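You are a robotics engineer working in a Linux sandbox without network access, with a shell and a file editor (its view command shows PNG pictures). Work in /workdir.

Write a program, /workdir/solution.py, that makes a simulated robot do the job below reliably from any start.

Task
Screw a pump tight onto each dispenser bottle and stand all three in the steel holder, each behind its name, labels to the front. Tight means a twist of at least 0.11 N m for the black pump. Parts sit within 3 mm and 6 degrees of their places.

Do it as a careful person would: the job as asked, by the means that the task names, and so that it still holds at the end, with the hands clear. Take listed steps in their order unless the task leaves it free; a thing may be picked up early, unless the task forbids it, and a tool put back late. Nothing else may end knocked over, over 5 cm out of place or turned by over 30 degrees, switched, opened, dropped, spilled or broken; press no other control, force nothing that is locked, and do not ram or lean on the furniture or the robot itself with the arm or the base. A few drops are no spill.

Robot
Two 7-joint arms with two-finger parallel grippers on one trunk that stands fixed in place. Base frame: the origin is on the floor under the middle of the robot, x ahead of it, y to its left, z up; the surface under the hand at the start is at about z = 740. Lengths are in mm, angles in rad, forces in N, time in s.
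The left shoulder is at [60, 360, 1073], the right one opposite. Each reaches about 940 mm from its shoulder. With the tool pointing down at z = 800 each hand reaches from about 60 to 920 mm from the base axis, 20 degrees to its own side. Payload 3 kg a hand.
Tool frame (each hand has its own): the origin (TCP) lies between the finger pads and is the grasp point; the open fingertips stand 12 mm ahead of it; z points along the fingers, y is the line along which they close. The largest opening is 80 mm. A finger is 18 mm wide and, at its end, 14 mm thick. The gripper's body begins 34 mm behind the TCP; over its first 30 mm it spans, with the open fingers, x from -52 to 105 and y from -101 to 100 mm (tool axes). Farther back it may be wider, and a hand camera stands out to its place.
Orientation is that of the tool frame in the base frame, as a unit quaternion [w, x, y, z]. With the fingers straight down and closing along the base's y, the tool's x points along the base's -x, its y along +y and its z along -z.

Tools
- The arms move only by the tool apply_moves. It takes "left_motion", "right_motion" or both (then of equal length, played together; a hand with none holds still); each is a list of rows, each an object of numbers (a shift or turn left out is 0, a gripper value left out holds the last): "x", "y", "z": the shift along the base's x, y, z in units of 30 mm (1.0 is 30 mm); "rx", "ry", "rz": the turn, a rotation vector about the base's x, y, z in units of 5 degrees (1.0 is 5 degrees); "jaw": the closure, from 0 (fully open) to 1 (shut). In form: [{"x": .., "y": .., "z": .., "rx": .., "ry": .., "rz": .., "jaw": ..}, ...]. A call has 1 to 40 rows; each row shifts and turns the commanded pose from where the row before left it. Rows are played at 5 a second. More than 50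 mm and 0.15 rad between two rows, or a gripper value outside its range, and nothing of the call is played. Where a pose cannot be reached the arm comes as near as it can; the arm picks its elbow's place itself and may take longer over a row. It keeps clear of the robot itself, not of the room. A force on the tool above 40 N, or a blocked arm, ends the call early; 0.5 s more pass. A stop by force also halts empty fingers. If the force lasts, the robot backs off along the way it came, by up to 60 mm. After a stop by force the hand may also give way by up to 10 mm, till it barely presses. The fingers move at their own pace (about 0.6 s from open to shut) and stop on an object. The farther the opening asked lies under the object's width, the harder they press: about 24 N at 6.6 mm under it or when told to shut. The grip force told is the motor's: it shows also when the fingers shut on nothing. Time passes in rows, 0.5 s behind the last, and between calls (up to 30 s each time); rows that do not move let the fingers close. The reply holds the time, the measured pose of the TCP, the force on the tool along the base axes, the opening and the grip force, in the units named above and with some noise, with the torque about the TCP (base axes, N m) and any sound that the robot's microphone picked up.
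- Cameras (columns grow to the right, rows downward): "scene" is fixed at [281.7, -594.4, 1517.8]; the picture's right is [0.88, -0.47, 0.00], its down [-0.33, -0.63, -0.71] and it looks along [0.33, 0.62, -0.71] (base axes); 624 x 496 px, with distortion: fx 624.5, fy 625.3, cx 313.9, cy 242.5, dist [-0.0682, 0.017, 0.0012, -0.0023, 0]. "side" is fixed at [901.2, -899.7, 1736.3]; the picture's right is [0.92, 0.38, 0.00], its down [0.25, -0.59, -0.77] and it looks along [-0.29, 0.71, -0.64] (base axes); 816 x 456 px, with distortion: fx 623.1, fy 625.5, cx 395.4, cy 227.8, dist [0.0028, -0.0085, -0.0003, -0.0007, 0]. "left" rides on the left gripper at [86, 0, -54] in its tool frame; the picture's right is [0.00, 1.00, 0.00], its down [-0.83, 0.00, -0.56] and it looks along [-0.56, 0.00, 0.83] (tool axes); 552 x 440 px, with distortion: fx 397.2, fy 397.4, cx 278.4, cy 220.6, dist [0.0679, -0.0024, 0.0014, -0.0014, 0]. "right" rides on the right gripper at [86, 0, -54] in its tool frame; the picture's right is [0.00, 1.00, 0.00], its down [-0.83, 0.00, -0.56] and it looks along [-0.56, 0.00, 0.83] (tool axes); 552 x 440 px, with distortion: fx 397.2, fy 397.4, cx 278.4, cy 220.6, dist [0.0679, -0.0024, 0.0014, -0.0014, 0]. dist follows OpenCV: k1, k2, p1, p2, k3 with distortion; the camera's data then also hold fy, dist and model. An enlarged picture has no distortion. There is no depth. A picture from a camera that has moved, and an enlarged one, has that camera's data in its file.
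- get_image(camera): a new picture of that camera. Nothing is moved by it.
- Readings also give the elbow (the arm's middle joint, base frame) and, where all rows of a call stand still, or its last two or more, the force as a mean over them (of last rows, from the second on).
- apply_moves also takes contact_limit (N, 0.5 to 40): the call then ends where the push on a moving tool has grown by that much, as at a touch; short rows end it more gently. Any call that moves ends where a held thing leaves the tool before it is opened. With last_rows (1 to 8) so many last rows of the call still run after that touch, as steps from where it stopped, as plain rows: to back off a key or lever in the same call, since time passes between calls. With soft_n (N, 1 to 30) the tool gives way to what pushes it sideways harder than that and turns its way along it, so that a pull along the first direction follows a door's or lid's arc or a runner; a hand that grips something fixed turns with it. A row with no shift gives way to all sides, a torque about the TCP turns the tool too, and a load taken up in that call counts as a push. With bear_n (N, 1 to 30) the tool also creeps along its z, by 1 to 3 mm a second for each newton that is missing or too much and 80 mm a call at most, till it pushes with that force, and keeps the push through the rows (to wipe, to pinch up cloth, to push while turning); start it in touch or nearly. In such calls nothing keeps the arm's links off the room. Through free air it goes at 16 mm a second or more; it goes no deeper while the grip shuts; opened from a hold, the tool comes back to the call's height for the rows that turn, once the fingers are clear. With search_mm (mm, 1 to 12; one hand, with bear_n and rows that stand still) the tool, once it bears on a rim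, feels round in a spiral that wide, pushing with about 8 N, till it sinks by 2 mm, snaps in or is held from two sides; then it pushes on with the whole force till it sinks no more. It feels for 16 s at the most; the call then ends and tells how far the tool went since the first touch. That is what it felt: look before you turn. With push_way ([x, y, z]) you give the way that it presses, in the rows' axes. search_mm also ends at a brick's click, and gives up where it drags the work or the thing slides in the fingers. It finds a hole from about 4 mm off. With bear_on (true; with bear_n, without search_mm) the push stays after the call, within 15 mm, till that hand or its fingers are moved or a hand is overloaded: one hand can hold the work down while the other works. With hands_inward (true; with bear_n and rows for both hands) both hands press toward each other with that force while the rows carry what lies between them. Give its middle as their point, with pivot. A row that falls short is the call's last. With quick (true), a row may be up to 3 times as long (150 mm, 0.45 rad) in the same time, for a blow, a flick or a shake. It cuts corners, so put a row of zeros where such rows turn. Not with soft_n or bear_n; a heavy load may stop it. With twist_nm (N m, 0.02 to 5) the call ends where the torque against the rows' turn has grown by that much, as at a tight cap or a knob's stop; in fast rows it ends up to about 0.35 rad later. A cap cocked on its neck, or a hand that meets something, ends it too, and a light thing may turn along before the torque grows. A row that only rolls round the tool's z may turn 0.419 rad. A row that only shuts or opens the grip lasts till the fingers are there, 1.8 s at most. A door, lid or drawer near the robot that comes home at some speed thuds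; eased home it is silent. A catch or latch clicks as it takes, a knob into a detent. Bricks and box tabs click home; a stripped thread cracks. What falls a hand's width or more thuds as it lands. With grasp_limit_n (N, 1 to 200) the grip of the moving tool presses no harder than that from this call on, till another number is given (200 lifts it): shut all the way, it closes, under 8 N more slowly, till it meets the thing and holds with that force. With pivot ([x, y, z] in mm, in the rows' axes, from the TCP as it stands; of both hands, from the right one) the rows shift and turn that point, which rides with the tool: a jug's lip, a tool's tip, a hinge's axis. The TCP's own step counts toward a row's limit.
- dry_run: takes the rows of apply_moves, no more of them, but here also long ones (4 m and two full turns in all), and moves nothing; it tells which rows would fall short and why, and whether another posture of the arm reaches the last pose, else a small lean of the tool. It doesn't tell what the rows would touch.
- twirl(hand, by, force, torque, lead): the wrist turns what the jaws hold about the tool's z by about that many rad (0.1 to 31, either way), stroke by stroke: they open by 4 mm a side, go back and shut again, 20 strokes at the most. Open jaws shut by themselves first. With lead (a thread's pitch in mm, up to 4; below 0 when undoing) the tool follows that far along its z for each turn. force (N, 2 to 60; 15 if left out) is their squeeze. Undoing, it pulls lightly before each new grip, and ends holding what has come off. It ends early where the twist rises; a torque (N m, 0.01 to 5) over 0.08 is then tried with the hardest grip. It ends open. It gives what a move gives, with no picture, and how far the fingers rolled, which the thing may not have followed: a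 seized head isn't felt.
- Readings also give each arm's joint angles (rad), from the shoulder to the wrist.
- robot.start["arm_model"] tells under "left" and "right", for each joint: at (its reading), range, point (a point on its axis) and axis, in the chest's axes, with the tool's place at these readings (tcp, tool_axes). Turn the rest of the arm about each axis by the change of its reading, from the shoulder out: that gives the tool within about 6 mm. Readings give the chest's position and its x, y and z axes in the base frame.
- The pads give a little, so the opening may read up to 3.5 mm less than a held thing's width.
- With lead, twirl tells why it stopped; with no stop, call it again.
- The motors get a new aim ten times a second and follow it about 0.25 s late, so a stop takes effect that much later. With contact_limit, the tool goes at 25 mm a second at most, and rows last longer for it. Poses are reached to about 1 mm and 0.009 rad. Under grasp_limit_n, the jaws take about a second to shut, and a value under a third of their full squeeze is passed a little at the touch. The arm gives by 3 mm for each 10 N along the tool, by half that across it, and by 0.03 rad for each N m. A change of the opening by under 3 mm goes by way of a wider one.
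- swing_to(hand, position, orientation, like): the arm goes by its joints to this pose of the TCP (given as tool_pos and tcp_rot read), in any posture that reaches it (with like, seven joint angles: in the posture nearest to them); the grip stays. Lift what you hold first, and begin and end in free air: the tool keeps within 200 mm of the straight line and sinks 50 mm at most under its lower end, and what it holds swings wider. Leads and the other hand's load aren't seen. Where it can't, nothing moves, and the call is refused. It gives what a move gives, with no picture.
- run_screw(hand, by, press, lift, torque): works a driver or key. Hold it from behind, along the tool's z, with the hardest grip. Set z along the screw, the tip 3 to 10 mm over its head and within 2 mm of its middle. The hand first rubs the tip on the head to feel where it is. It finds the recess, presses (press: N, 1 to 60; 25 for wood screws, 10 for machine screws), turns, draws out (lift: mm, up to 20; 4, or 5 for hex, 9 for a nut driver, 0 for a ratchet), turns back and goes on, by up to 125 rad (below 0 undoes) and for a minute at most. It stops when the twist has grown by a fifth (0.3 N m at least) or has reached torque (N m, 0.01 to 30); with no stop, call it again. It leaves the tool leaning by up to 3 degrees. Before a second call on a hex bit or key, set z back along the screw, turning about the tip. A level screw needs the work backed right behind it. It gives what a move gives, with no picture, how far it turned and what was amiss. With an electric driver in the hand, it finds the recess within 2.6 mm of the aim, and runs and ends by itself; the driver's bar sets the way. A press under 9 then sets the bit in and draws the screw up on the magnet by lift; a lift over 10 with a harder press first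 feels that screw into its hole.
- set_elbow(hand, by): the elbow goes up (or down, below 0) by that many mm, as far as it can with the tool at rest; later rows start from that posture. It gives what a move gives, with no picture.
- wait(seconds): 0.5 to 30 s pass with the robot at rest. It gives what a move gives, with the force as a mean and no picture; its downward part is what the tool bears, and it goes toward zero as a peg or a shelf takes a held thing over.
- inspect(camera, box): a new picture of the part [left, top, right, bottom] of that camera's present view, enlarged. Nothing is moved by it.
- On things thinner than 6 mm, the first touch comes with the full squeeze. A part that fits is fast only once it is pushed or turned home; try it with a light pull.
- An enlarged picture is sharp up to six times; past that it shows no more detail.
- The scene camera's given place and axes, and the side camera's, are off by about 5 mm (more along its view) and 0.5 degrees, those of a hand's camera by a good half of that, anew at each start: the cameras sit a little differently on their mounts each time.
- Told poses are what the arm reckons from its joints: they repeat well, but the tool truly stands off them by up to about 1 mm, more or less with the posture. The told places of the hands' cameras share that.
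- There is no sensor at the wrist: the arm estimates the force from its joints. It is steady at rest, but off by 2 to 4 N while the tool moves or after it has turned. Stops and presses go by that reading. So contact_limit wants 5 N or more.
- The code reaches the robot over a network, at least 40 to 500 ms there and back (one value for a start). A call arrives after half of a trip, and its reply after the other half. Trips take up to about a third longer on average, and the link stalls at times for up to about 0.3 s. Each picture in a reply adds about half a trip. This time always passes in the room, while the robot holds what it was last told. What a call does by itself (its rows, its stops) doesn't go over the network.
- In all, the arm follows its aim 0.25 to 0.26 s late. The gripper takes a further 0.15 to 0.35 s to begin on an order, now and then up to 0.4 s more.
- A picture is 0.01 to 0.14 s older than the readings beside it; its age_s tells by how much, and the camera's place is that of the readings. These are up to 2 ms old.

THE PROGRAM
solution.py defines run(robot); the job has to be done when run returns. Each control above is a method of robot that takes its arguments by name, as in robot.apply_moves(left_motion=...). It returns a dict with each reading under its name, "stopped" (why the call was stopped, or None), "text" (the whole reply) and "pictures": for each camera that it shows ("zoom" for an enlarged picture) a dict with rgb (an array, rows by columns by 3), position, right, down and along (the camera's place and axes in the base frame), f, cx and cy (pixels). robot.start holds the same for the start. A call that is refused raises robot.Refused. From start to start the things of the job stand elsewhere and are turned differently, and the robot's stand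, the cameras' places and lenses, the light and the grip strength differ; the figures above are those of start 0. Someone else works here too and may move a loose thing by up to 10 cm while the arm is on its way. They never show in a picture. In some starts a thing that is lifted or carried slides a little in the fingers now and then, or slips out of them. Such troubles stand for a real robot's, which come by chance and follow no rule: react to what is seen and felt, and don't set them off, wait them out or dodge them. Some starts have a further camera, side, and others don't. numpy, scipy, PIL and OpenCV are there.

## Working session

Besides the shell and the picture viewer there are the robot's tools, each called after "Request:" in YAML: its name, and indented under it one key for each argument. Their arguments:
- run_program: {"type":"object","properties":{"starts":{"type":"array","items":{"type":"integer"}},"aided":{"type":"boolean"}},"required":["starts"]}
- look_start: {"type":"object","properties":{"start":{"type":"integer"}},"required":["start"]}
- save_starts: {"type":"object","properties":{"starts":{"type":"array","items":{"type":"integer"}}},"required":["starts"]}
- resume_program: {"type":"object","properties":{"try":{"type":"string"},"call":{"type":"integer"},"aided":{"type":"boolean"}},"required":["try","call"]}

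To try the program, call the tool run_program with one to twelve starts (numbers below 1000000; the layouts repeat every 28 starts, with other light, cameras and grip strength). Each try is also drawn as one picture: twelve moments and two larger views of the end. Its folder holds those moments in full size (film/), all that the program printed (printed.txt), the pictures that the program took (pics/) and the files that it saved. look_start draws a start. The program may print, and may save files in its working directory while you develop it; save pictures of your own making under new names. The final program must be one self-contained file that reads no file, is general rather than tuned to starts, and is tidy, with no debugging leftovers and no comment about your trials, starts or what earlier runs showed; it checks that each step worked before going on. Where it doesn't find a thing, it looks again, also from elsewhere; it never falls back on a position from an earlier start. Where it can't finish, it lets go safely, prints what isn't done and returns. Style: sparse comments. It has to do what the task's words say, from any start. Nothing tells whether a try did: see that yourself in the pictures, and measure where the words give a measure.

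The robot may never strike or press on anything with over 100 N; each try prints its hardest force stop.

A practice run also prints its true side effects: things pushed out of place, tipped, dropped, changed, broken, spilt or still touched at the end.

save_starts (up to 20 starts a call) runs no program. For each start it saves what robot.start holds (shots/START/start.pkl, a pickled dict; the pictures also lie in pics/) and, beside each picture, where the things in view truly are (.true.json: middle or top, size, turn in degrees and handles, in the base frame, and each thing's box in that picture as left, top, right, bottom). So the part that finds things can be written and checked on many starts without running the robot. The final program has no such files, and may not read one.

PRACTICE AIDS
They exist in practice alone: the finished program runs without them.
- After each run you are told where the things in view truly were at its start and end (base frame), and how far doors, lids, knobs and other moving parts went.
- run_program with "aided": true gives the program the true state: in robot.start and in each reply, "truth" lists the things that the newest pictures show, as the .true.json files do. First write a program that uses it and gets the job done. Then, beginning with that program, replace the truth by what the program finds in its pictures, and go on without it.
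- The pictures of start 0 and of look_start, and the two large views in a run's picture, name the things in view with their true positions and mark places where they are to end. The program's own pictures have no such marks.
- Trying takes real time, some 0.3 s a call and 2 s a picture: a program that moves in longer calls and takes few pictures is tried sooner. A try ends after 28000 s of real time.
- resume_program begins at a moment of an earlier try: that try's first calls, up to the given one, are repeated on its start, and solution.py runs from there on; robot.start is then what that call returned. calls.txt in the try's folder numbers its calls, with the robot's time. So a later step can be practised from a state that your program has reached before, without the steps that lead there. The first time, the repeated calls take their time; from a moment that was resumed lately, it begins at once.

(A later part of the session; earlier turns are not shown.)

View /workdir/dev/m.jpg

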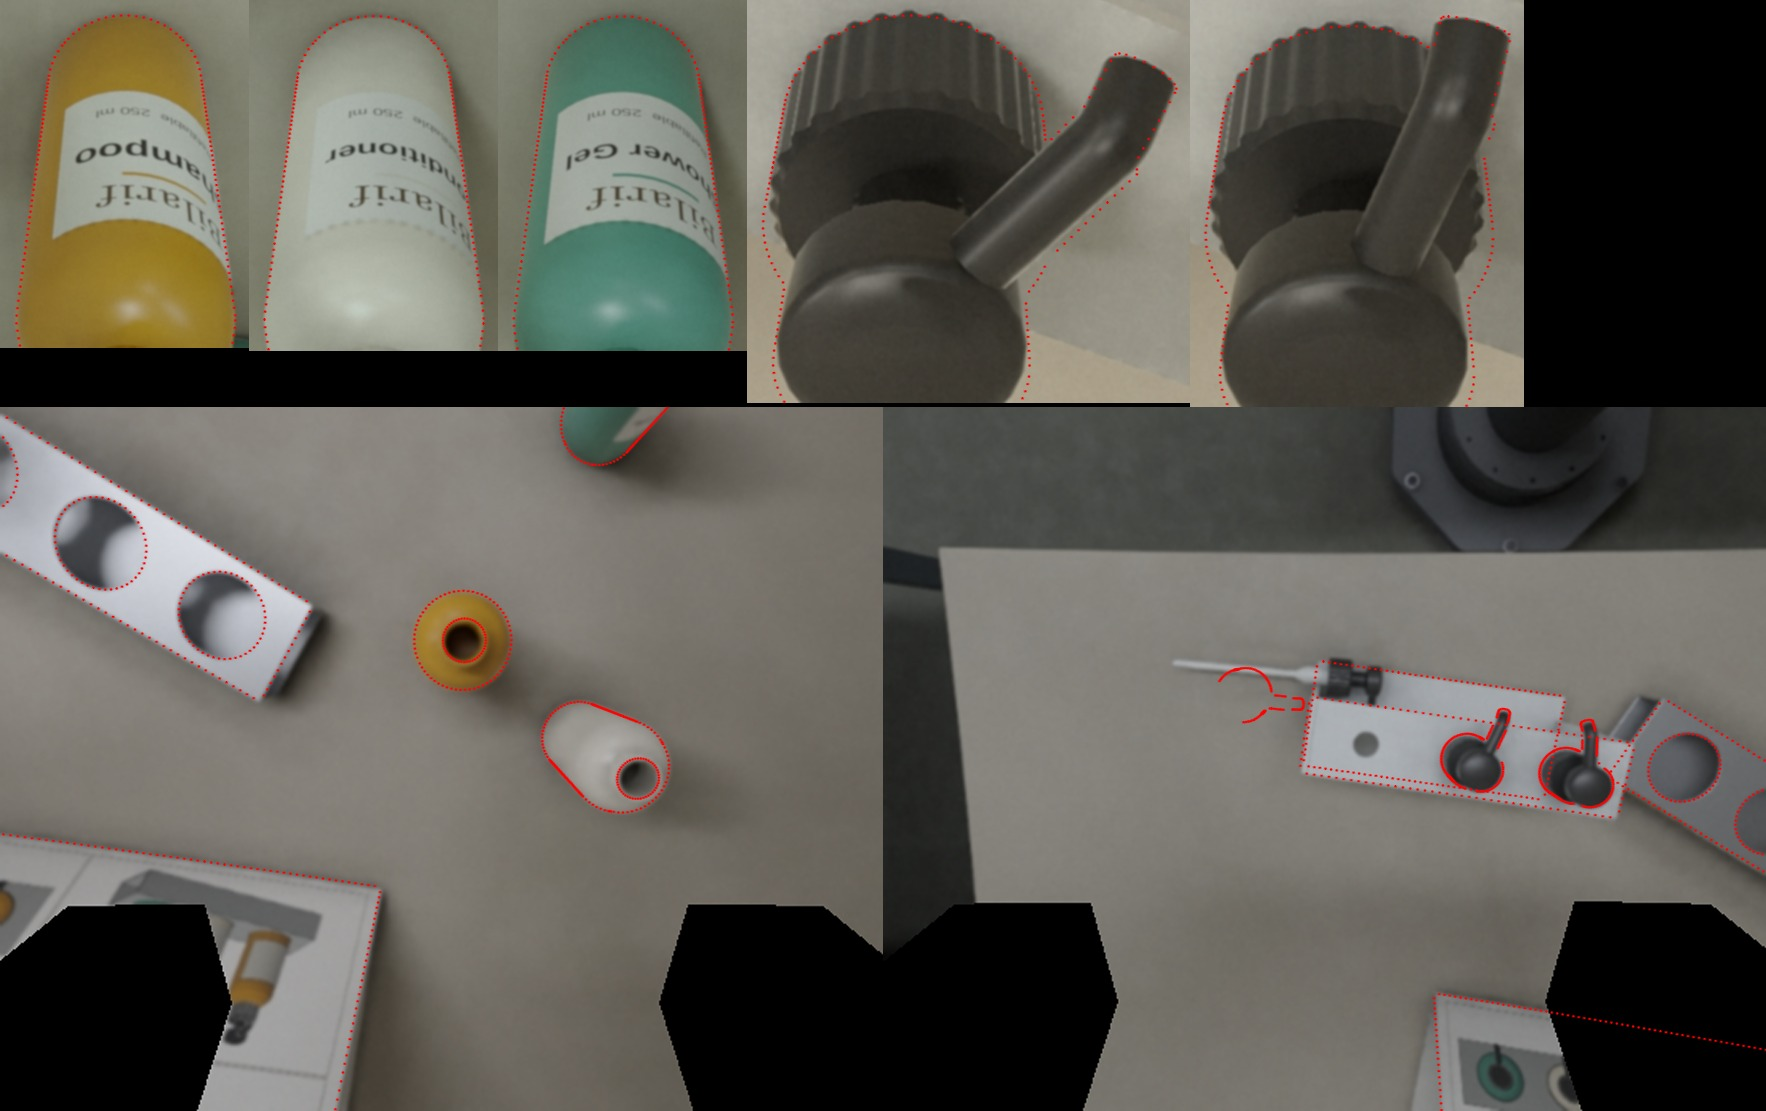

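```bash
cd /workdir; ls; ls dev; wc -l dev/*.py; cat dev/p1_core.py
```

```text
dev
pics
runs
shots
solution.py
start0
base0.py
dbg.py
e.py
e_collect.py
e_hold.py
g1.py
g2.py
hand.py
lib.py
m.jpg
m0.jpg
m12.jpg
m24.jpg
mont.py
p1_core.py
p2_shapes.py
p3_view.py
truth.py
   38 dev/base0.py
   19 dev/dbg.py
   32 dev/e.py
   32 dev/e_collect.py
   27 dev/e_hold.py
   25 dev/g1.py
   19 dev/g2.py
   13 dev/hand.py
   46 dev/lib.py
   13 dev/mont.py
  280 dev/p1_core.py
   90 dev/p2_shapes.py
  133 dev/p3_view.py
   15 dev/truth.py
  782 total
"""Screws a pump onto each of three dispenser bottles and stands them in their holder.

Lengths are in mm and angles in rad; a pose is a 4 x 4 matrix in the base frame.
"""
import itertools

import cv2
import numpy as np
from scipy import ndimage, sparse
from scipy.sparse.csgraph import dijkstra
from scipy.spatial.transform import Rotation

TABLE = 740.0
DEG = np.pi / 180
X, Y, Z = np.eye(3)


class Trouble(Exception):
    """A step did not work; the job goes on from a fresh look."""


# ---------------------------------------------------------------- poses

def unit(v):
    v = np.asarray(v, float)
    return v / np.maximum(np.linalg.norm(v, axis=-1, keepdims=True), 1e-9)


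def wrap(angle):
    return (angle + np.pi) % (2 * np.pi) - np.pi


def bearing(v):
    return np.arctan2(v[1], v[0])


def heading(angle):
    return np.array([np.cos(angle), np.sin(angle), 0.0])


def pose(place=(0, 0, 0), axes=np.eye(3)):
    result = np.eye(4)
    result[:3, :3], result[:3, 3] = axes, place
    return result


def shift(x=0.0, y=0.0, z=0.0):
    return pose((x, y, z))


def turn(vector):
    return pose(axes=cv2.Rodrigues(np.asarray(vector, float))[0])


def upright(xy, z, yaw=0.0):
    return shift(xy[0], xy[1], z) @ turn(yaw * Z)


def inverse(t):
    return pose(-t[:3, :3].T @ t[:3, 3], t[:3, :3].T)


def apply(t, points):
    return np.asarray(points, float) @ t[:3, :3].T + t[:3, 3]


def at_height(t, z):
    return shift(z=z - t[2, 3]) @ t


def difference(a, b):
    """The shift and the rotation vector that lead from pose a to pose b."""
    return b[:3, 3] - a[:3, 3], Rotation.from_matrix(b[:3, :3] @ a[:3, :3].T).as_rotvec()


def nudged(t, step, spin):
    return pose(t[:3, 3] + step, turn(spin)[:3, :3] @ t[:3, :3])


def apart(a, b):
    return float(np.linalg.norm(a[:2, 3] - b[:2, 3]))


DOWN = turn(np.pi * Y)


# ---------------------------------------------------------------- arms

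def box_points(xs, ys, zs, spacing=1e9):
    """Points on the surface of a box; by default its corners."""
    lines = [np.linspace(a, b, int((b - a) / spacing) + 2) for a, b in (xs, ys, zs)]
    grid = np.array(list(itertools.product(*lines)))
    return grid[((grid == grid.min(0)) | (grid == grid.max(0))).any(1)]


HAND_BODY = np.vstack([
    box_points((-20, 20), (-101, 101), (-110, -34), 18),
    box_points((-52, -30), (-16, 16), (-82, -46), 18),
    box_points((76, 110), (-13, 13), (-83, -49), 18),
    box_points((25, 76), (-6, 6), (-95, -70), 18),
])


def finger_points(opening):
    inner = opening / 2
    one = np.vstack([box_points((-9, 9), (inner, inner + 14), (-6, 12)),
                     box_points((-11, 11), (inner + 12, inner + 26), (-34, -22))])
    return np.vstack([one, one * (1, -1, 1)])


class Arm:
    """Kinematics and outline of one arm, for many postures at a time."""

    def __init__(self, model, chest, side):
        self.home = np.array(model["at"])
        self.axes = unit(model["axis"]) @ chest[:3, :3].T
        self.points = apply(chest, model["point"])
        self.low, self.high = np.array(model["range"]).T
        tool_axes = Rotation.from_matrix(np.array(model["tool_axes"]).T).as_matrix()
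        self.tool = chest @ pose(model["tcp"], tool_axes)
        self.shoulder, elbow, wrist = self.points[0], self.points[3], self.points[4]
        along = self.axes[4] * np.sign(self.axes[4] @ (wrist - elbow))
        inward = -side * self.axes[5] * np.sign(self.axes[5][1])
        behind = [apply(self.tool, (0, 0, -z)) for z in (130, 165, 207, 240)]
        self.balls = [(3, elbow, 80), (3, wrist - 290 * along, 62), (4, wrist - 220 * along, 58),
                      (4, wrist - 160 * along + 40 * inward, 52), (4, wrist - 100 * along + 75 * inward, 45),
                      (4, wrist - 50 * along + 85 * inward, 45), (4, wrist + 80 * inward, 56), (4, wrist, 58),
                      (5, (wrist + behind[2]) / 2, 54), (5, behind[0], 45), (5, behind[1], 45),
                      (5, behind[2], 47), (5, behind[3], 47),
                      (6, apply(self.tool, (0, 68, -130)), 28), (6, apply(self.tool, (0, -68, -130)), 28)]

    def links(self, q):
        frames, total = [], np.eye(4)
        for axis, point, angle in zip(self.axes, self.points, (q - self.home).T):
            cross = np.cross(np.eye(3), axis)
            step = np.tile(np.eye(4), (len(q), 1, 1))
            step[:, :3, :3] += (np.sin(angle)[:, None, None] * cross
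                                + (1 - np.cos(angle))[:, None, None] * (cross @ cross))
            step[:, :3, 3] = point - step[:, :3, :3] @ point
            total = total @ step
            frames.append(total)
        return frames

    def solve(self, goals, seeds, rounds=30):
        """Postures for the goals, and how far each stays from a joint's end (below 0: not reached)."""
        goals = np.asarray(goals).reshape(-1, 4, 4)
        q = np.broadcast_to(seeds, (len(goals), 7)).copy()
        miss = np.ones(len(goals))
        for _ in range(rounds):
            live = np.flatnonzero(miss > 5e-4)
            if not len(live):
                break
            frames = self.links(q[live])
            tool = frames[-1] @ self.tool
            spin = Rotation.from_matrix(goals[live, :3, :3] @ tool[:, :3, :3].transpose(0, 2, 1)).as_rotvec()
            error = np.hstack([(goals[live, :3, 3] - tool[:, :3, 3]) / 400, spin])
            miss[live] = np.linalg.norm(error, axis=1)
            jacobian = np.empty((len(live), 6, 7))
            for j, frame in enumerate(frames):
                axis = frame[:, :3, :3] @ self.axes[j]
                lever = tool[:, :3, 3] - frame[:, :3, :3] @ self.points[j] - frame[:, :3, 3]
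                jacobian[:, :3, j], jacobian[:, 3:, j] = np.cross(axis, lever) / 400, axis
            back = jacobian.transpose(0, 2, 1)
            step = (back @ np.linalg.solve(jacobian @ back + 1e-3 * np.eye(6), error[..., None]))[..., 0]
            step *= np.minimum(1, 0.3 / np.maximum(np.abs(step).max(1, keepdims=True), 1e-9))
            q[live] = np.clip(q[live] + step, self.low, self.high)
        # The elbow is stretched at 0.47 rad, well before its stop.
        slack = np.minimum(np.minimum(q - self.low, self.high - q).min(1), (q[:, 3] - 0.47) / 2.5)
        return q, np.where(miss < 3e-3, slack, -1.0)

    def natural(self, goals):
        """Like solve, beginning with the elbow up and the wrist unwound."""
        goals = np.asarray(goals).reshape(-1, 4, 4)
        out = goals[:, :3, 3] - 200 * goals[:, :3, 2] - self.shoulder
        seeds = np.tile([0, 0.2, 0, 2.0, 0, 0.95, 0], (len(goals), 1))
        seeds[:, 0] = np.arctan2(out[:, 1], out[:, 0]) * np.sign(self.axes[0][2])
        middle = (self.low[6] + self.high[6]) / 2
        seeds[:, 6] = middle
        relative = (self.links(seeds)[-1] @ self.tool)[:, :3, :3].transpose(0, 2, 1) @ goals[:, :3, :3]
        roll = np.arctan2(relative[:, 1, 0] - relative[:, 0, 1], relative[:, 0, 0] + relative[:, 1, 1])
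        seeds[:, 6] = np.clip(middle + roll * self.roll_sign, self.low[6], self.high[6])
        return self.solve(goals, seeds)

    @property
    def roll_sign(self):
        return np.sign(self.axes[6] @ self.tool[:3, 2])

    def outline(self, q, opening):
        """Centres (postures, points, 3) and radii of balls that cover forearm and hand."""
        frames = self.links(np.atleast_2d(q))
        tool = frames[-1] @ self.tool
        hand = np.vstack([HAND_BODY, finger_points(opening)])
        centres = [frames[j][:, None, :3, :3] @ c + frames[j][:, None, :3, 3] for j, c, _ in self.balls]
        centres.append(hand @ tool[:, :3, :3].transpose(0, 2, 1) + tool[:, None, :3, 3])
        return np.concatenate(centres, 1), np.r_[[r for _, _, r in self.balls], np.zeros(len(hand))]


class Hand:
    """Moves one hand and takes its pictures."""

    def __init__(self, robot, name, readings):
        self.robot, self.name, self.readings = robot, name, readings
        self.side = 1 if name == "left" else -1
        chest = pose(readings["chest position"], np.array(readings["chest axes"]).T)
        self.arm = Arm(readings["arm_model"][name], chest, self.side)
        self.aim = self.pose
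        self.mount = np.eye(4)

    def read(self, key):
        return np.array(self.readings[f"{self.name}_{key}"], float)

    @property
    def pose(self):
        return pose(self.read("tool_pos"), Rotation.from_quat(np.roll(self.read("tcp_rot"), -1)).as_matrix())

    @property
    def joints(self):
        return self.read("joint angles")

    @property
    def opening(self):
        return float(self.read("grip_width"))

    def play(self, rows, **options):
        """Plays the rows and returns why they were stopped, or None."""
        for first in range(0, len(rows), 40):
            reply = self.robot.apply_moves(**{f"{self.name}_motion": rows[first:first + 40]}, **options)
            self.readings.update(reply)
            if reply["stopped"]:
                return reply["stopped"]
        return None

    @staticmethod
    def row(step, spin):
        return dict(zip(("x", "y", "z", "rx", "ry", "rz"), map(float, np.r_[step / 30, spin / (5 * DEG)])))

    def go(self, *goals, speed=200, **options):
        """Moves through the goals in straight lines and returns why it was stopped, or None."""
        rows = []
        for goal in goals:
            step, spin = difference(self.aim, goal)
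            count = int(max(np.linalg.norm(step) / (0.2 * speed), np.linalg.norm(spin) / 0.145)) + 1
            rows += [self.row(step / count, spin / count)] * count
            self.aim = goal
        stopped = self.play(rows, **options)
        step, spin = difference(self.aim, self.pose)
        if stopped or np.linalg.norm(step) > 6 or np.linalg.norm(spin) > 3 * DEG:
            self.aim = self.pose
            return stopped or "it fell short"
        return None

    def move(self, *goals, **options):
        stopped = self.go(*goals, **options)
        if stopped:
            raise Trouble(f"the {self.name} hand did not get through: {stopped}")

    def settle(self, goal, within=0.3):
        """Trims the aim until the measured place is the goal's."""
        for _ in range(4):
            step, spin = difference(self.pose, goal)
            if np.linalg.norm(step[:2]) < within and abs(step[2]) < 1:
                break
            self.move(nudged(self.aim, 0.7 * step, 0.5 * spin))

    def swing(self, goal, like):
        quaternion = np.roll(Rotation.from_matrix(goal[:3, :3]).as_quat(), 1)
        reply = self.robot.swing_to(hand=self.name, position=goal[:3, 3].tolist(),
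                                    orientation=quaternion.tolist(), like=like.tolist())
        self.readings.update(reply)
        self.aim = self.pose
        if reply["stopped"]:
            raise Trouble(f"the {self.name} arm did not get through: {reply['stopped']}")

    def open(self, width=80):
        self.play([{"jaw": 1 - width / 80}])

    def shut(self, force=200):
        self.play([{"jaw": 1.0}], grasp_limit_n=force)
        return self.opening
```

```bash
cd /workdir; cat dev/p2_shapes.py dev/p3_view.py
```

```text
# ---------------------------------------------------------------- the parts
# Every part has z up and -y to its front (label, spout, names).  A pump's origin is the middle of
# its collar's lower edge, any other part's the middle of its foot.

KINDS = ("shampoo", "conditioner", "shower gel")
BOTTLE_RADIUS, BOTTLE_HEIGHT = 26.0, 152.0
TUBE_LENGTH, PUMP_HEIGHT = 125.0, 44.0
THREAD_START, THREAD_SEAT, THREAD_TURN = 143.3, 137.3, 4 * np.pi
HOLDER_HEIGHT, HOLDER_FLOOR, HOLDER_HOLES = 45.0, 2.0, (-82.0, 0.0, 82.0)
RACK_HEIGHT, RACK_HOLES = 135.0, (-65.0, 0.0, 65.0)
LEAFLET_SLOPE = 62 * DEG


def ring(radius, z=0.0, x=0.0, count=48):
    """Points and tangents of a level circle."""
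    angle = np.arange(count) * 2 * np.pi / count
    out = np.column_stack([np.cos(angle), np.sin(angle), np.zeros(count)])
    return radius * out + (x, 0, z), np.cross(Z, out)


def line(a, b, spacing=5.0):
    a, b = np.array(a, float), np.array(b, float)
    points = np.linspace(a, b, int(np.linalg.norm(b - a) / spacing) + 2)[1:-1]
    return points, np.tile(unit(b - a), (len(points), 1))


def rectangle(x, y, z):
    corners = [(x, y, z), (-x, y, z), (-x, -y, z), (x, -y, z)]
    return [line(corners[i - 1], corners[i]) for i in range(4)]


def lathed(*profile):
    return np.vstack([ring(radius, z)[0] for radius, z in profile])


def rod(a, b, radius):
    """A round bar in the y-z plane."""
    across = np.array([X, unit(np.cross(X, np.subtract(b, a)))])
    circle = ring(radius, count=16)[0][:, :2] @ across
    return np.vstack([circle + a, circle + b])


class Shape:
    """What a part shows: the outline of its convex pieces, and curves on it."""

    def __init__(self, pieces=(), curves=(), spacing=2.5):
        self.pieces, self.spacing = list(pieces), spacing
        self.points, self.tangents = (np.vstack([np.empty((0, 3))] + [c[i] for c in curves]) for i in (0, 1))

    def edges(self, view, place):
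        """Points of the part that lie on edges in the view, and the edges' normals there."""
        hulls = []
        for piece in self.pieces:
            flat = view.project(apply(place, piece))
            order = cv2.convexHull(np.float32(flat), returnPoints=False)[:, 0]
            order = np.r_[order, order[0]]
            hulls.append((piece[order], flat[order], unit(np.diff(flat[order], axis=0))[:, ::-1] * (1, -1)))
        along = view.project(apply(place, self.points + self.tangents)) - view.project(apply(place, self.points))
        points, normals = [self.points], [unit(along)[:, ::-1] * (1, -1)]
        for corners, flat, outward in hulls:
            run = np.r_[0, np.cumsum(np.linalg.norm(np.diff(corners, axis=0), axis=1))]
            marks = np.arange(self.spacing / 2, run[-1], self.spacing)
            samples = np.column_stack([np.interp(marks, run, c) for c in corners.T])
            seen = view.project(apply(place, samples))
            free = np.ones(len(samples), bool)
            for _, other, away in hulls:
                if other is not flat:
                    free &= (seen @ away.T - (other[:-1] * away).sum(1)).max(1) > 1.5
            points.append(samples[free])
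            normals.append(outward[np.searchsorted(run, marks) - 1][free])
        return np.vstack(points), np.vstack(normals)


BODY = lathed((23, 0), (25.2, 1.2), (26, 4), (26, 118), (24.5, 125), (20, 131), (13, 135.5))
NECK = lathed((12, 135), (12, 152))
PUMP_TOP = [lathed((16, 0), (16, 20.5)), lathed((6.5, 21), (6.5, 32)), lathed((12.5, 32), (12.5, 42), (9, 44)),
            rod((0, -8, 38), (0, -30, 37), 3.9), rod((0, -29, 37.3), (0, -36, 32), 3.3)]
PUMP_TUBE = [lathed((3, -TUBE_LENGTH), (3, -26)), lathed((3.3, -26), (7.5, -18), (7.5, 0))]

BOTTLE = Shape([BODY, NECK], [ring(10.3, BOTTLE_HEIGHT)])
MOUTH = Shape([], [ring(10.3, BOTTLE_HEIGHT, count=72)])
PUMP = Shape(PUMP_TOP + PUMP_TUBE, spacing=1.5)
PUMP_HEAD = Shape(PUMP_TOP, spacing=1.0)
DISPENSER = Shape([BODY, NECK] + [piece + THREAD_SEAT * Z for piece in PUMP_TOP], spacing=2.0)
HOLDER = Shape([], rectangle(128, 36, HOLDER_HEIGHT) + [ring(27, HOLDER_HEIGHT, x) for x in HOLDER_HOLES])
RACK = Shape([], rectangle(105, 25, RACK_HEIGHT) + rectangle(105, 45, 4))
LEAFLET_TOP = (300 * np.cos(LEAFLET_SLOPE), 300 * np.sin(LEAFLET_SLOPE))
LEAFLET = Shape([], [line((-210, 0, 3), (210, 0, 3))] + [line((x, 0, 3), (x, *LEAFLET_TOP)) for x in (-210, 210)])


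# ---------------------------------------------------------------- pictures

class View:
    """A picture from a hand's camera, with the fingers blanked out."""

    def __init__(self, picture, hand):
        self.hand, self.tool = hand, hand.pose
        self.focal = np.array([picture["f"], picture.get("fy", picture["f"])])
        self.centre = np.array([picture["cx"], picture["cy"]])
        self.lens = picture.get("dist", np.zeros(5))
        axes = np.column_stack([picture[key] for key in ("right", "down", "along")])
        self.told = pose(picture["position"], Rotation.from_matrix(axes).as_matrix())
        self.image = cv2.GaussianBlur(np.float32(picture["rgb"]), (0, 0), 0.8) + 6
        hidden = np.zeros(self.image.shape[:2], np.uint8)
        for finger in np.split(finger_points(hand.opening), 2):
            grown = (finger[:, None] + box_points((-3, 3), (-3, 3), (-3, 3))).reshape(-1, 3)
            cv2.fillConvexPoly(hidden, cv2.convexHull(np.int32(self.project(apply(self.tool, grown)))), 1)
        self.image[hidden > 0] = np.nan

    @property
    def camera(self):
        return self.told @ self.hand.mount

    def project(self, points, camera=None):
        local = apply(inverse(self.camera if camera is None else camera), points)
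        flat = np.clip(local[..., :2] / np.maximum(local[..., 2:], 1), -2, 2)
        x, y = flat[..., 0], flat[..., 1]
        k1, k2, p1, p2, k3 = self.lens
        r2 = np.minimum(x * x + y * y, 1.2)
        gain = 1 + r2 * (k1 + r2 * (k2 + r2 * k3))
        bent = np.stack([x * gain + 2 * p1 * x * y + p2 * (r2 + 2 * x * x),
                         y * gain + 2 * p2 * x * y + p1 * (r2 + 2 * y * y)], -1)
        return bent * self.focal + self.centre

    def scale(self, point):
        """Pixels to the mm at a point."""
        return self.focal[0] / max(apply(inverse(self.camera), point)[2], 30)

    def pixels(self, where):
        where = np.float32(where)
        found = cv2.remap(self.image, where.reshape(len(where), -1, 2), None, cv2.INTER_LINEAR,
                          borderMode=cv2.BORDER_CONSTANT, borderValue=(np.nan,) * 3)
        return found.reshape(*where.shape[:-1], 3)

    def colours(self, points):
        return self.pixels(self.project(points))


    def edges_near(self, where, normals, reach):
        """How far along each normal the likeliest edge lies, and how clear it is (0 to 1; nan: unseen)."""
        stride = max(0.5, reach / 16)
        steps = np.arange(-np.ceil(reach / stride) - 3, np.ceil(reach / stride) + 4) * stride
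        across = where[:, None] + steps[:, None] * normals[:, None]
        aside = 2 * normals[:, None, ::-1] * (1, -1)
        strips = [self.pixels(across + k * aside) for k in (-1, 0, 1)]
        colour = sum(strips) / 3
        level = colour[:, 1:-1].mean(2) + 25
        slope = np.linalg.norm(colour[:, 2:] - colour[:, :-2], axis=2) / (2 * min(stride, 1)) / level
        slant = np.linalg.norm(strips[2] - strips[0], axis=2)[:, 1:-1] / 4 / level
        before, middle, after = slope[:, :-2], slope[:, 1:-1], slope[:, 2:]
        clear = middle ** 2 / (middle ** 2 + 6 * slant[:, 1:-1] ** 2 + 0.018 ** 2)
        clear = np.where((middle >= before) & (middle > after), clear, 0)
        merit = clear * np.nan_to_num(middle) ** 0.3 * np.exp(-(steps[2:-2] / reach) ** 2)
        best = np.arange(len(where)), merit.argmax(1)
        bend = np.maximum(2 * middle[best] - before[best] - after[best], 1e-6)
        offset = steps[2:-2][best[1]] + stride * np.clip((after[best] - before[best]) / (2 * bend), -1, 1)
        return np.nan_to_num(offset), np.where(np.isnan(middle[:, middle.shape[1] // 2]), np.nan, clear[best])


def freedom(shifts=(), spins=()):
    """The ways a pose may change in a fit, each as long as it is likely to be."""
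    return np.array([np.r_[s, 0, 0, 0] for s in shifts] + [np.r_[0, 0, 0, s] for s in spins])


SLIDING = freedom((20 * X, 20 * Y))
STANDING = freedom((20 * X, 20 * Y), (0.5 * Z,))
MOUNTING = freedom(3 * np.eye(3), 0.3 * DEG * np.eye(3))


def fit(shape, place, views, free, reaches=(6, 4, 2.5, 1.5, 1), calibrate=False):
    """Moves a part's pose until its edges lie on the pictures'; may also true up the cameras' mounts."""
    hands = list({view.hand.name: view.hand for view in views}.values()) if calibrate else []
    values = np.zeros(len(free) + 6 * len(hands))

    def unpack(v):
        mounts = {hand.name: nudged(np.eye(4), *np.split(part @ MOUNTING, 2))
                  for hand, part in zip(hands, v[len(free):].reshape(-1, 6))}
        cameras = [view.told @ mounts.get(view.hand.name, view.hand.mount) for view in views]
        return nudged(place, *np.split(v[:len(free)] @ free, 2)), cameras, mounts

    def misses(v, matches):
        now, cameras, _ = unpack(v)
        return np.concatenate([((view.project(apply(now, points), camera) - found) * normals).sum(1) / spread
                               for view, camera, (points, normals, found, spread) in zip(views, cameras, matches)])

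    for reach in reaches:
        now, _, mounts = unpack(values)
        for hand in hands:
            hand.mount = mounts[hand.name]
        matches, weights = [], []
        for view in views:
            points, normals = shape.edges(view, now)
            where = view.project(apply(now, points))
            span = max(reach * view.scale(apply(now, points.mean(0))), 1.5)
            offset, clear = view.edges_near(where, normals, span)
            matches.append((points, normals, where + offset[:, None] * normals, 0.4 * span))
            weights.append(np.nan_to_num(clear))
        miss = misses(values, matches)
        slopes = np.column_stack([(misses(values + 1e-3 * e, matches) - miss) / 1e-3 for e in np.eye(len(values))])
        step = np.zeros(len(values))
        for _ in range(6):
            weight = np.concatenate(weights) / (1 + (miss + slopes @ step) ** 2) ** 1.5 / 4
            step = -np.linalg.solve(slopes.T * weight @ slopes + np.eye(len(values)), slopes.T * weight @ miss + values)
        values += step
    now, _, mounts = unpack(values)
    for hand in hands:
        hand.mount = mounts[hand.name]
    return now


def support(shape, place, views, within=1.0):
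    """The share of a part's edges that the pictures show where they should be."""
    total, count, most = 0.0, 0, 1
    for view in views:
        points, normals = shape.edges(view, place)
        span = max(within * view.scale(apply(place, points.mean(0))), 1.2)
        offset, clear = view.edges_near(view.project(apply(place, points)), normals, 2 * span)
        total += np.nansum(clear * (np.abs(offset) < span))
        count += np.isfinite(clear).sum()
        most = max(most, len(points))
    return total / max(count, 0.6 * most)
```

```bash
cd /workdir; cat dev/lib.py dev/g2.py dev/dbg.py dev/e_collect.py dev/e_hold.py
```

```text
import pickle,glob,os,sys,time
for f in sorted(glob.glob('/workdir/dev/p[0-9]_*.py')): exec(compile(open(f).read(),f,'exec'))
np.set_printoptions(precision=2,suppress=True,linewidth=200)
class FH:
    def __init__(s,n): s.name=n; s.mount=np.eye(4)
def load(d):
    data,truth=pickle.load(open(f'{d}/data.pkl','rb')); H={n:FH(n) for n in('left','right')}; V=[]
    for tag,n,pic,P,w in data:
        H[n].pose,H[n].opening=P,w; v=View(pic,H[n]); v.tag=tag; V.append(v)
    return V,truth,H
def img(a): return np.ascontiguousarray(np.clip(np.nan_to_num(a-6),0,255).astype('u1')[...,::-1])
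def tt(truth,n): return [t for t in truth if n in t['name']]
def plane(v,Tm,xs,ys,res,grid=10):
    a,b=np.meshgrid(np.arange(*xs,res),np.arange(*ys,res)); im=img(v.colours(apply(Tm,np.stack([a,b,0*a],-1)))); o=im.copy()
    if grid:
        for g in range(xs[0],xs[1],grid): x=int((g-xs[0])/res); cv2.line(o,(x,0),(x,2000),(0,255,255),1); cv2.putText(im,str(g),(x,10),0,.33,(0,0,255))
        for g in range(ys[0],ys[1],grid): x=int((g-ys[0])/res); cv2.line(o,(0,x),(2000,x),(0,255,255),1); cv2.putText(im,str(g),(0,x),0,.33,(0,0,255))
    return cv2.addWeighted(im,.8,o,.2,0)
def tile(ims,W=1900,out='/workdir/dev/m.jpg'):
    rows=[[]]
    for i in ims:
        if sum(j.shape[1] for j in rows[-1])+i.shape[1]>W: rows.append([])
        rows[-1].append(i)
    R=[]
    W=max(sum(j.shape[1] for j in r) for r in rows)
    for r in rows:
        c=np.zeros((max(i.shape[0] for i in r),W,3),'u1'); x=0
        for i in r: c[:i.shape[0],x:x+i.shape[1]]=i; x+=i.shape[1]
        R.append(c)
    cv2.imwrite(out,np.vstack(R),[cv2.IMWRITE_JPEG_QUALITY,92])

def draw(v,items,k=1,crop=None):
    im=cv2.resize(img(v.image),None,fx=k,fy=k,interpolation=cv2.INTER_CUBIC); U=[]
    for shape,P in items:
        pts,n=shape.edges(v,P); uv=(v.project(apply(P,pts))+.5)*k-.5; U.append(uv)
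        for u in uv: cv2.circle(im,tuple(np.int32(np.clip(u,-5000,5000)*16)),10,(0,0,255),-1,cv2.LINE_AA,4)
    if crop:
        U=np.vstack(U); a=np.maximum(U.min(0)-crop,0).astype(int); b=(U.max(0)+crop).astype(int); im=im[a[1]:b[1],a[0]:b[0]]
    return im
def tpose(t):
    if 'pump' in t['name']: return upright(t['centre'],875,t['yaw']*DEG)@shift(y=11)
    if 'leaf' in t['name']: return upright(t['centre'],740,t['yaw']*DEG)@shift(y=-96)
    return upright(t['centre'],740,t['yaw']*DEG)
def err(a,b): s,r=difference(a,b); return np.r_[s,r/DEG]
def calib(V,tr):
    return fit(HOLDER,tpose(tt(tr,'holder')[0]),[v for v in V if v.tag in('holder','survey')],STANDING,(8,6,4,3,2,1.5,1,1),True)
exec(open('/workdir/dev/lib.py').read())
ims=[]
for d in sorted(glob.glob('runs/016_*')):
    V,tr,H=load(d); t0=time.time(); P=calib(V,tr); P0=tpose(tt(tr,'holder')[0])
    print(d[9:],round(time.time()-t0,2),err(P0,P)[[0,1,5]],'L',err(np.eye(4),H['left'].mount),'R',err(np.eye(4),H['right'].mount))
    hv=[v for v in V if v.tag=='holder']
    print('   sup',np.array([support(HOLDER,P,[v]) for v in hv]),'single',np.array([apart(P,fit(HOLDER,P,[v],STANDING)) for v in hv]))
    o=''
    for v in V:
        if 'dispenser' in v.tag:
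            P0=tpose(tt(tr,v.tag)[0]); P=fit(BOTTLE,P0,[v],SLIDING); o+=f' {v.tag[:4]}{err(P0,P)[:2].round(1)}{support(BOTTLE,P,[v]):.2f}'
            if d.endswith('t0'): ims.append(draw(v,[(BOTTLE,P)],1,15))
        if v.tag=='pump':
            P0=min([tpose(t) for t in tt(tr,'pump')],key=lambda p:apart(p,v.tool)); P=fit(PUMP_HEAD,P0,[v],STANDING); o+=f' P{err(P0,P)[[0,1,5]].round(1)}{support(PUMP_HEAD,P,[v]):.2f}'
            if d.endswith('t0'): ims.append(draw(v,[(PUMP_HEAD,P)],1.5,15))
    print('  ',o)
    if d.endswith('t2'):
        for v in V[1:3]: ims.append(draw(v,[({'ste':HOLDER,'whi':RACK,'lea':LEAFLET,'bla':PUMP_HEAD}.get(t['name'][:3],BOTTLE),tpose(t)) for t in tr],1.6))
tile(ims)

import sys as _sys, pickle as _pickle
def T(rd,n): return [t for t in rd['truth'] if n in t['name']]
def show(h,tag=''):
    l=h.readings
    print(tag,l['time_s'],'STOP' if l['stopped'] else '',l[h.name+'_tool_pos'],'F',l[h.name+'_force'],'Tz',l['right_torque'][2],l['left_torque'][2],'w',h.opening,l[h.name+'_grip_force'],'q7',h.joints[6],[(t['name'][:5],*map(int,t['centre']),int(t['yaw']),t['tilt']) for t in l['truth'] if np.hypot(*(np.array(t['centre'])-h.pose[:3,3])[:2])<45],[x[:150] for x in l['text'].split('\n') if not x.startswith(('left','right','chest','time_s'))])
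def axis_of(t):
    a=np.radians(t['yaw']-90); return np.array(t['centre'][:2])-11*np.array([np.cos(a),np.sin(a)]),a
def run(robot):
    so=_sys.stdout; _sys.stdout=open('log.txt','w',buffering=1)
    np.set_printoptions(precision=2,suppress=True,linewidth=200)
    try:
        rd=dict(robot.start)
        if 'arm_model' not in rd: rd['arm_model']=ARM_MODEL
        exp(robot,rd,Hand(robot,'left',rd),Hand(robot,'right',rd))
    except Exception:
        import traceback; traceback.print_exc(file=_sys.stdout)
    _sys.stdout=so
ARM_MODEL={'left': {'at': [0.04835, -0.30002, 0.08954, 2.2972, 0.0295, 1.14459, 0.12043], 'range': [[-2.86234, 2.86234], [-1.72788, 1.72788], [-2.86234, 2.86234], [0.10472, 3.03687], [-2.86234, 2.86234], [-0.57596, 3.12414], [-3.64774, 2.07694]], 'point': [[60.0, 360.0, 0.0], [60.0, 360.0, 0.0], [-33.3, 364.5, 301.9], [44.8, 353.3, 326.2], [425.3, 304.4, 242.1], [425.3, 304.4, 242.1], [512.5, 293.6, 135.0]], 'axis': [[0.0, 0.0, -1.0], [0.0483, 0.9988, 0.0], [0.2952, -0.0143, -0.9553], [0.1334, 0.9907, 0.0264], [-0.9033, 0.1106, 0.4145], [0.1213, 0.9926, -0.0004], [0.0011, 0.0003, 1.0]], 'slides': [False, False, False, False, False, False, False], 'tcp': [512.4, 293.6, 35.0], 'tool_axes': [[-1.0, 0.0012, 0.0011], [0.0012, 1.0, -0.0003], [-0.0011, -0.0003, -1.0]]}, 'right': {'at': [0.2611, -0.1014, 0.09407, 2.17939, 0.00995, 1.06168, 0.34924], 'range': [[-2.86234, 2.86234], [-1.72788, 1.72788], [-2.86234, 2.86234], [0.10472, 3.03687], [-2.86234, 2.86234], [-0.57596, 3.12414], [-3.64774, 2.07694]], 'point': [[60.0, -360.0, 0.0], [60.0, -360.0, 0.0], [29.1, -368.3, 314.4], [106.0, -339.7, 322.7], [458.7, -210.2, 208.2], [458.7, -210.2, 208.2], [541.5, -180.0, 101.3]], 'axis': [[0.0, 0.0, 1.0], [-0.2582, 0.9661, 0.0], [-0.0979, -0.0262, 0.9949], [-0.3474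, 0.9377, -0.0095], [0.8211, 0.2993, -0.486], [-0.3429, 0.9394, -0.0009], [0.0018, -0.0003, -1.0]], 'slides': [False, False, False, False, False, False, False], 'tcp': [541.7, -180.1, 1.3], 'tool_axes': [[-1.0, -0.0008, -0.0018], [-0.0008, 1.0, -0.0003], [0.0018, -0.0003, -1.0]]}}
def over(xy,z,yaw,lean=0.): return upright(xy,z,yaw)@turn(np.pi*X)@turn(lean*Y)
def exp(robot,rd,L,R):
    data=[]; truth={}
    def pic(h,tag,box=None):
        r=robot.inspect(camera=h.name,box=box) if box else robot.get_image(camera=h.name)
        rd.update(r); data.append((tag,h.name,list(r['pictures'].values())[0],h.pose,h.opening))
        for t in r['truth']: truth[(t['name'],tuple(t['centre']))]=t
    def travel(h,G):
        q,s=h.arm.natural(G)
        if s[0]<.08: return False
        roll=(q[0,6]-h.joints[6])*h.arm.roll_sign
        st,sp=difference(h.aim@turn(roll*Z),G)
        h.go(*[nudged(h.aim@turn(roll*k/4*Z),st*k/4,sp*k/4) for k in range(1,5)]); return True
    def tt(n): return [t for t in truth.values() if n in t['name']]
    for h,ys in ((L,(340,220)),(R,(-340,-150))):
        travel(h,over((450,ys[0]),1195,np.pi,24*DEG)); pic(h,'survey')
        travel(h,over((650,ys[1]),1120,np.pi,24*DEG)); pic(h,'survey')
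    hol=tt('holder')[0]; c=np.array(hol['centre'][:2])
    for h,o in ((L,R),(R,L)):
        travel(o,over((380,o.side*450),1150,np.pi))
        out=c-h.arm.shoulder[:2]; b=bearing(-out); cc=h.arm.shoulder[:2]+unit(out)*min(np.linalg.norm(out),690)
        for yaw,z in ((0,1060),(1.7,980),(-1.7,980)):
            if travel(h,over(cc,z,b+yaw)): pic(h,'holder')
        if h is L:
            for t in tt('dispenser'):
                a=(t['yaw']-90)*DEG+np.random.uniform(-.6,.6); p=np.array(t['centre'])
                if travel(h,over(p+70*heading(a),965,a)): pic(h,t['name'],[156,110,396,301])
        else:
            for t in tt('pump'):
                p=np.array(t['centre'])
                if travel(h,over(p+(-40*X if t['tilt'] else 0),965,np.pi)): pic(h,'lying' if t['tilt'] else 'pump',None if t['tilt'] else [156,110,396,301])
    _pickle.dump((data,list(truth.values())),open('data.pkl','wb'))
def side(xy,az,z=799):
    zz=heading(az); return pose((*xy,z),np.c_[Z,np.cross(zz,Z),zz])@shift(z=-3.5)
def exp(robot,rd,L,R):
    op=R.play
    def play(*a,**k):
        r=op(*a,**k); print('   Lq',L.joints,rd['left_elbow'],'Rq',R.joints,rd['right_elbow']); return r
    R.play=play
    bot=T(rd,'shampoo')[0]; pump=max(T(rd,'pump'),key=lambda t:t['centre'][1])
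    p,a=axis_of(pump); q=np.array(bot['centre'][:2]); lab=(bot['yaw']-90)*DEG
    G=side(q,-89*DEG); U=at_height(G,1040)
    qq,s=L.arm.natural(G); qu,s2=L.arm.solve(U,qq); print(qq,s,qu,s2)
    L.swing(U,qu[0]); show(L,'swing'); print(L.joints)
    L.move(at_height(G,830),speed=120); L.move(G,speed=60); show(L,'down'); print(L.joints)
    L.shut(); show(L,'shut')
    P=upright(p,891,a)@turn(np.pi*X)
    R.open(46); R.move(at_height(P,960)); R.move(P,speed=80); R.settle(P); R.shut(); show(R,'grip')
    R.move(at_height(P,1045),speed=100)
    P=upright(q,1045,a+2.7)@turn(np.pi*X); print(R.arm.natural(P))
    R.move(P); print(R.joints)
    R.move(at_height(P,915),speed=100); show(R,'above'); R.settle(at_height(P,913)); show(R,'settled')
    
    R.go(at_height(P,892),speed=12,contact_limit=5); show(R,'peck')
    if R.pose[2,3]>904:
        R.play([{}]*2,bear_n=8,search_mm=3); R.aim=R.pose; show(R,'search')
    R.play([{}]*8,bear_n=8); R.aim=R.pose; show(R,'bear'); z=R.pose[2,3]; P=R.pose
    for i in range(1,5):
        R.move(at_height(P,z-3.2*i/8)@turn(Z*i*np.pi/4)); show(R,f'turn{i}')
```

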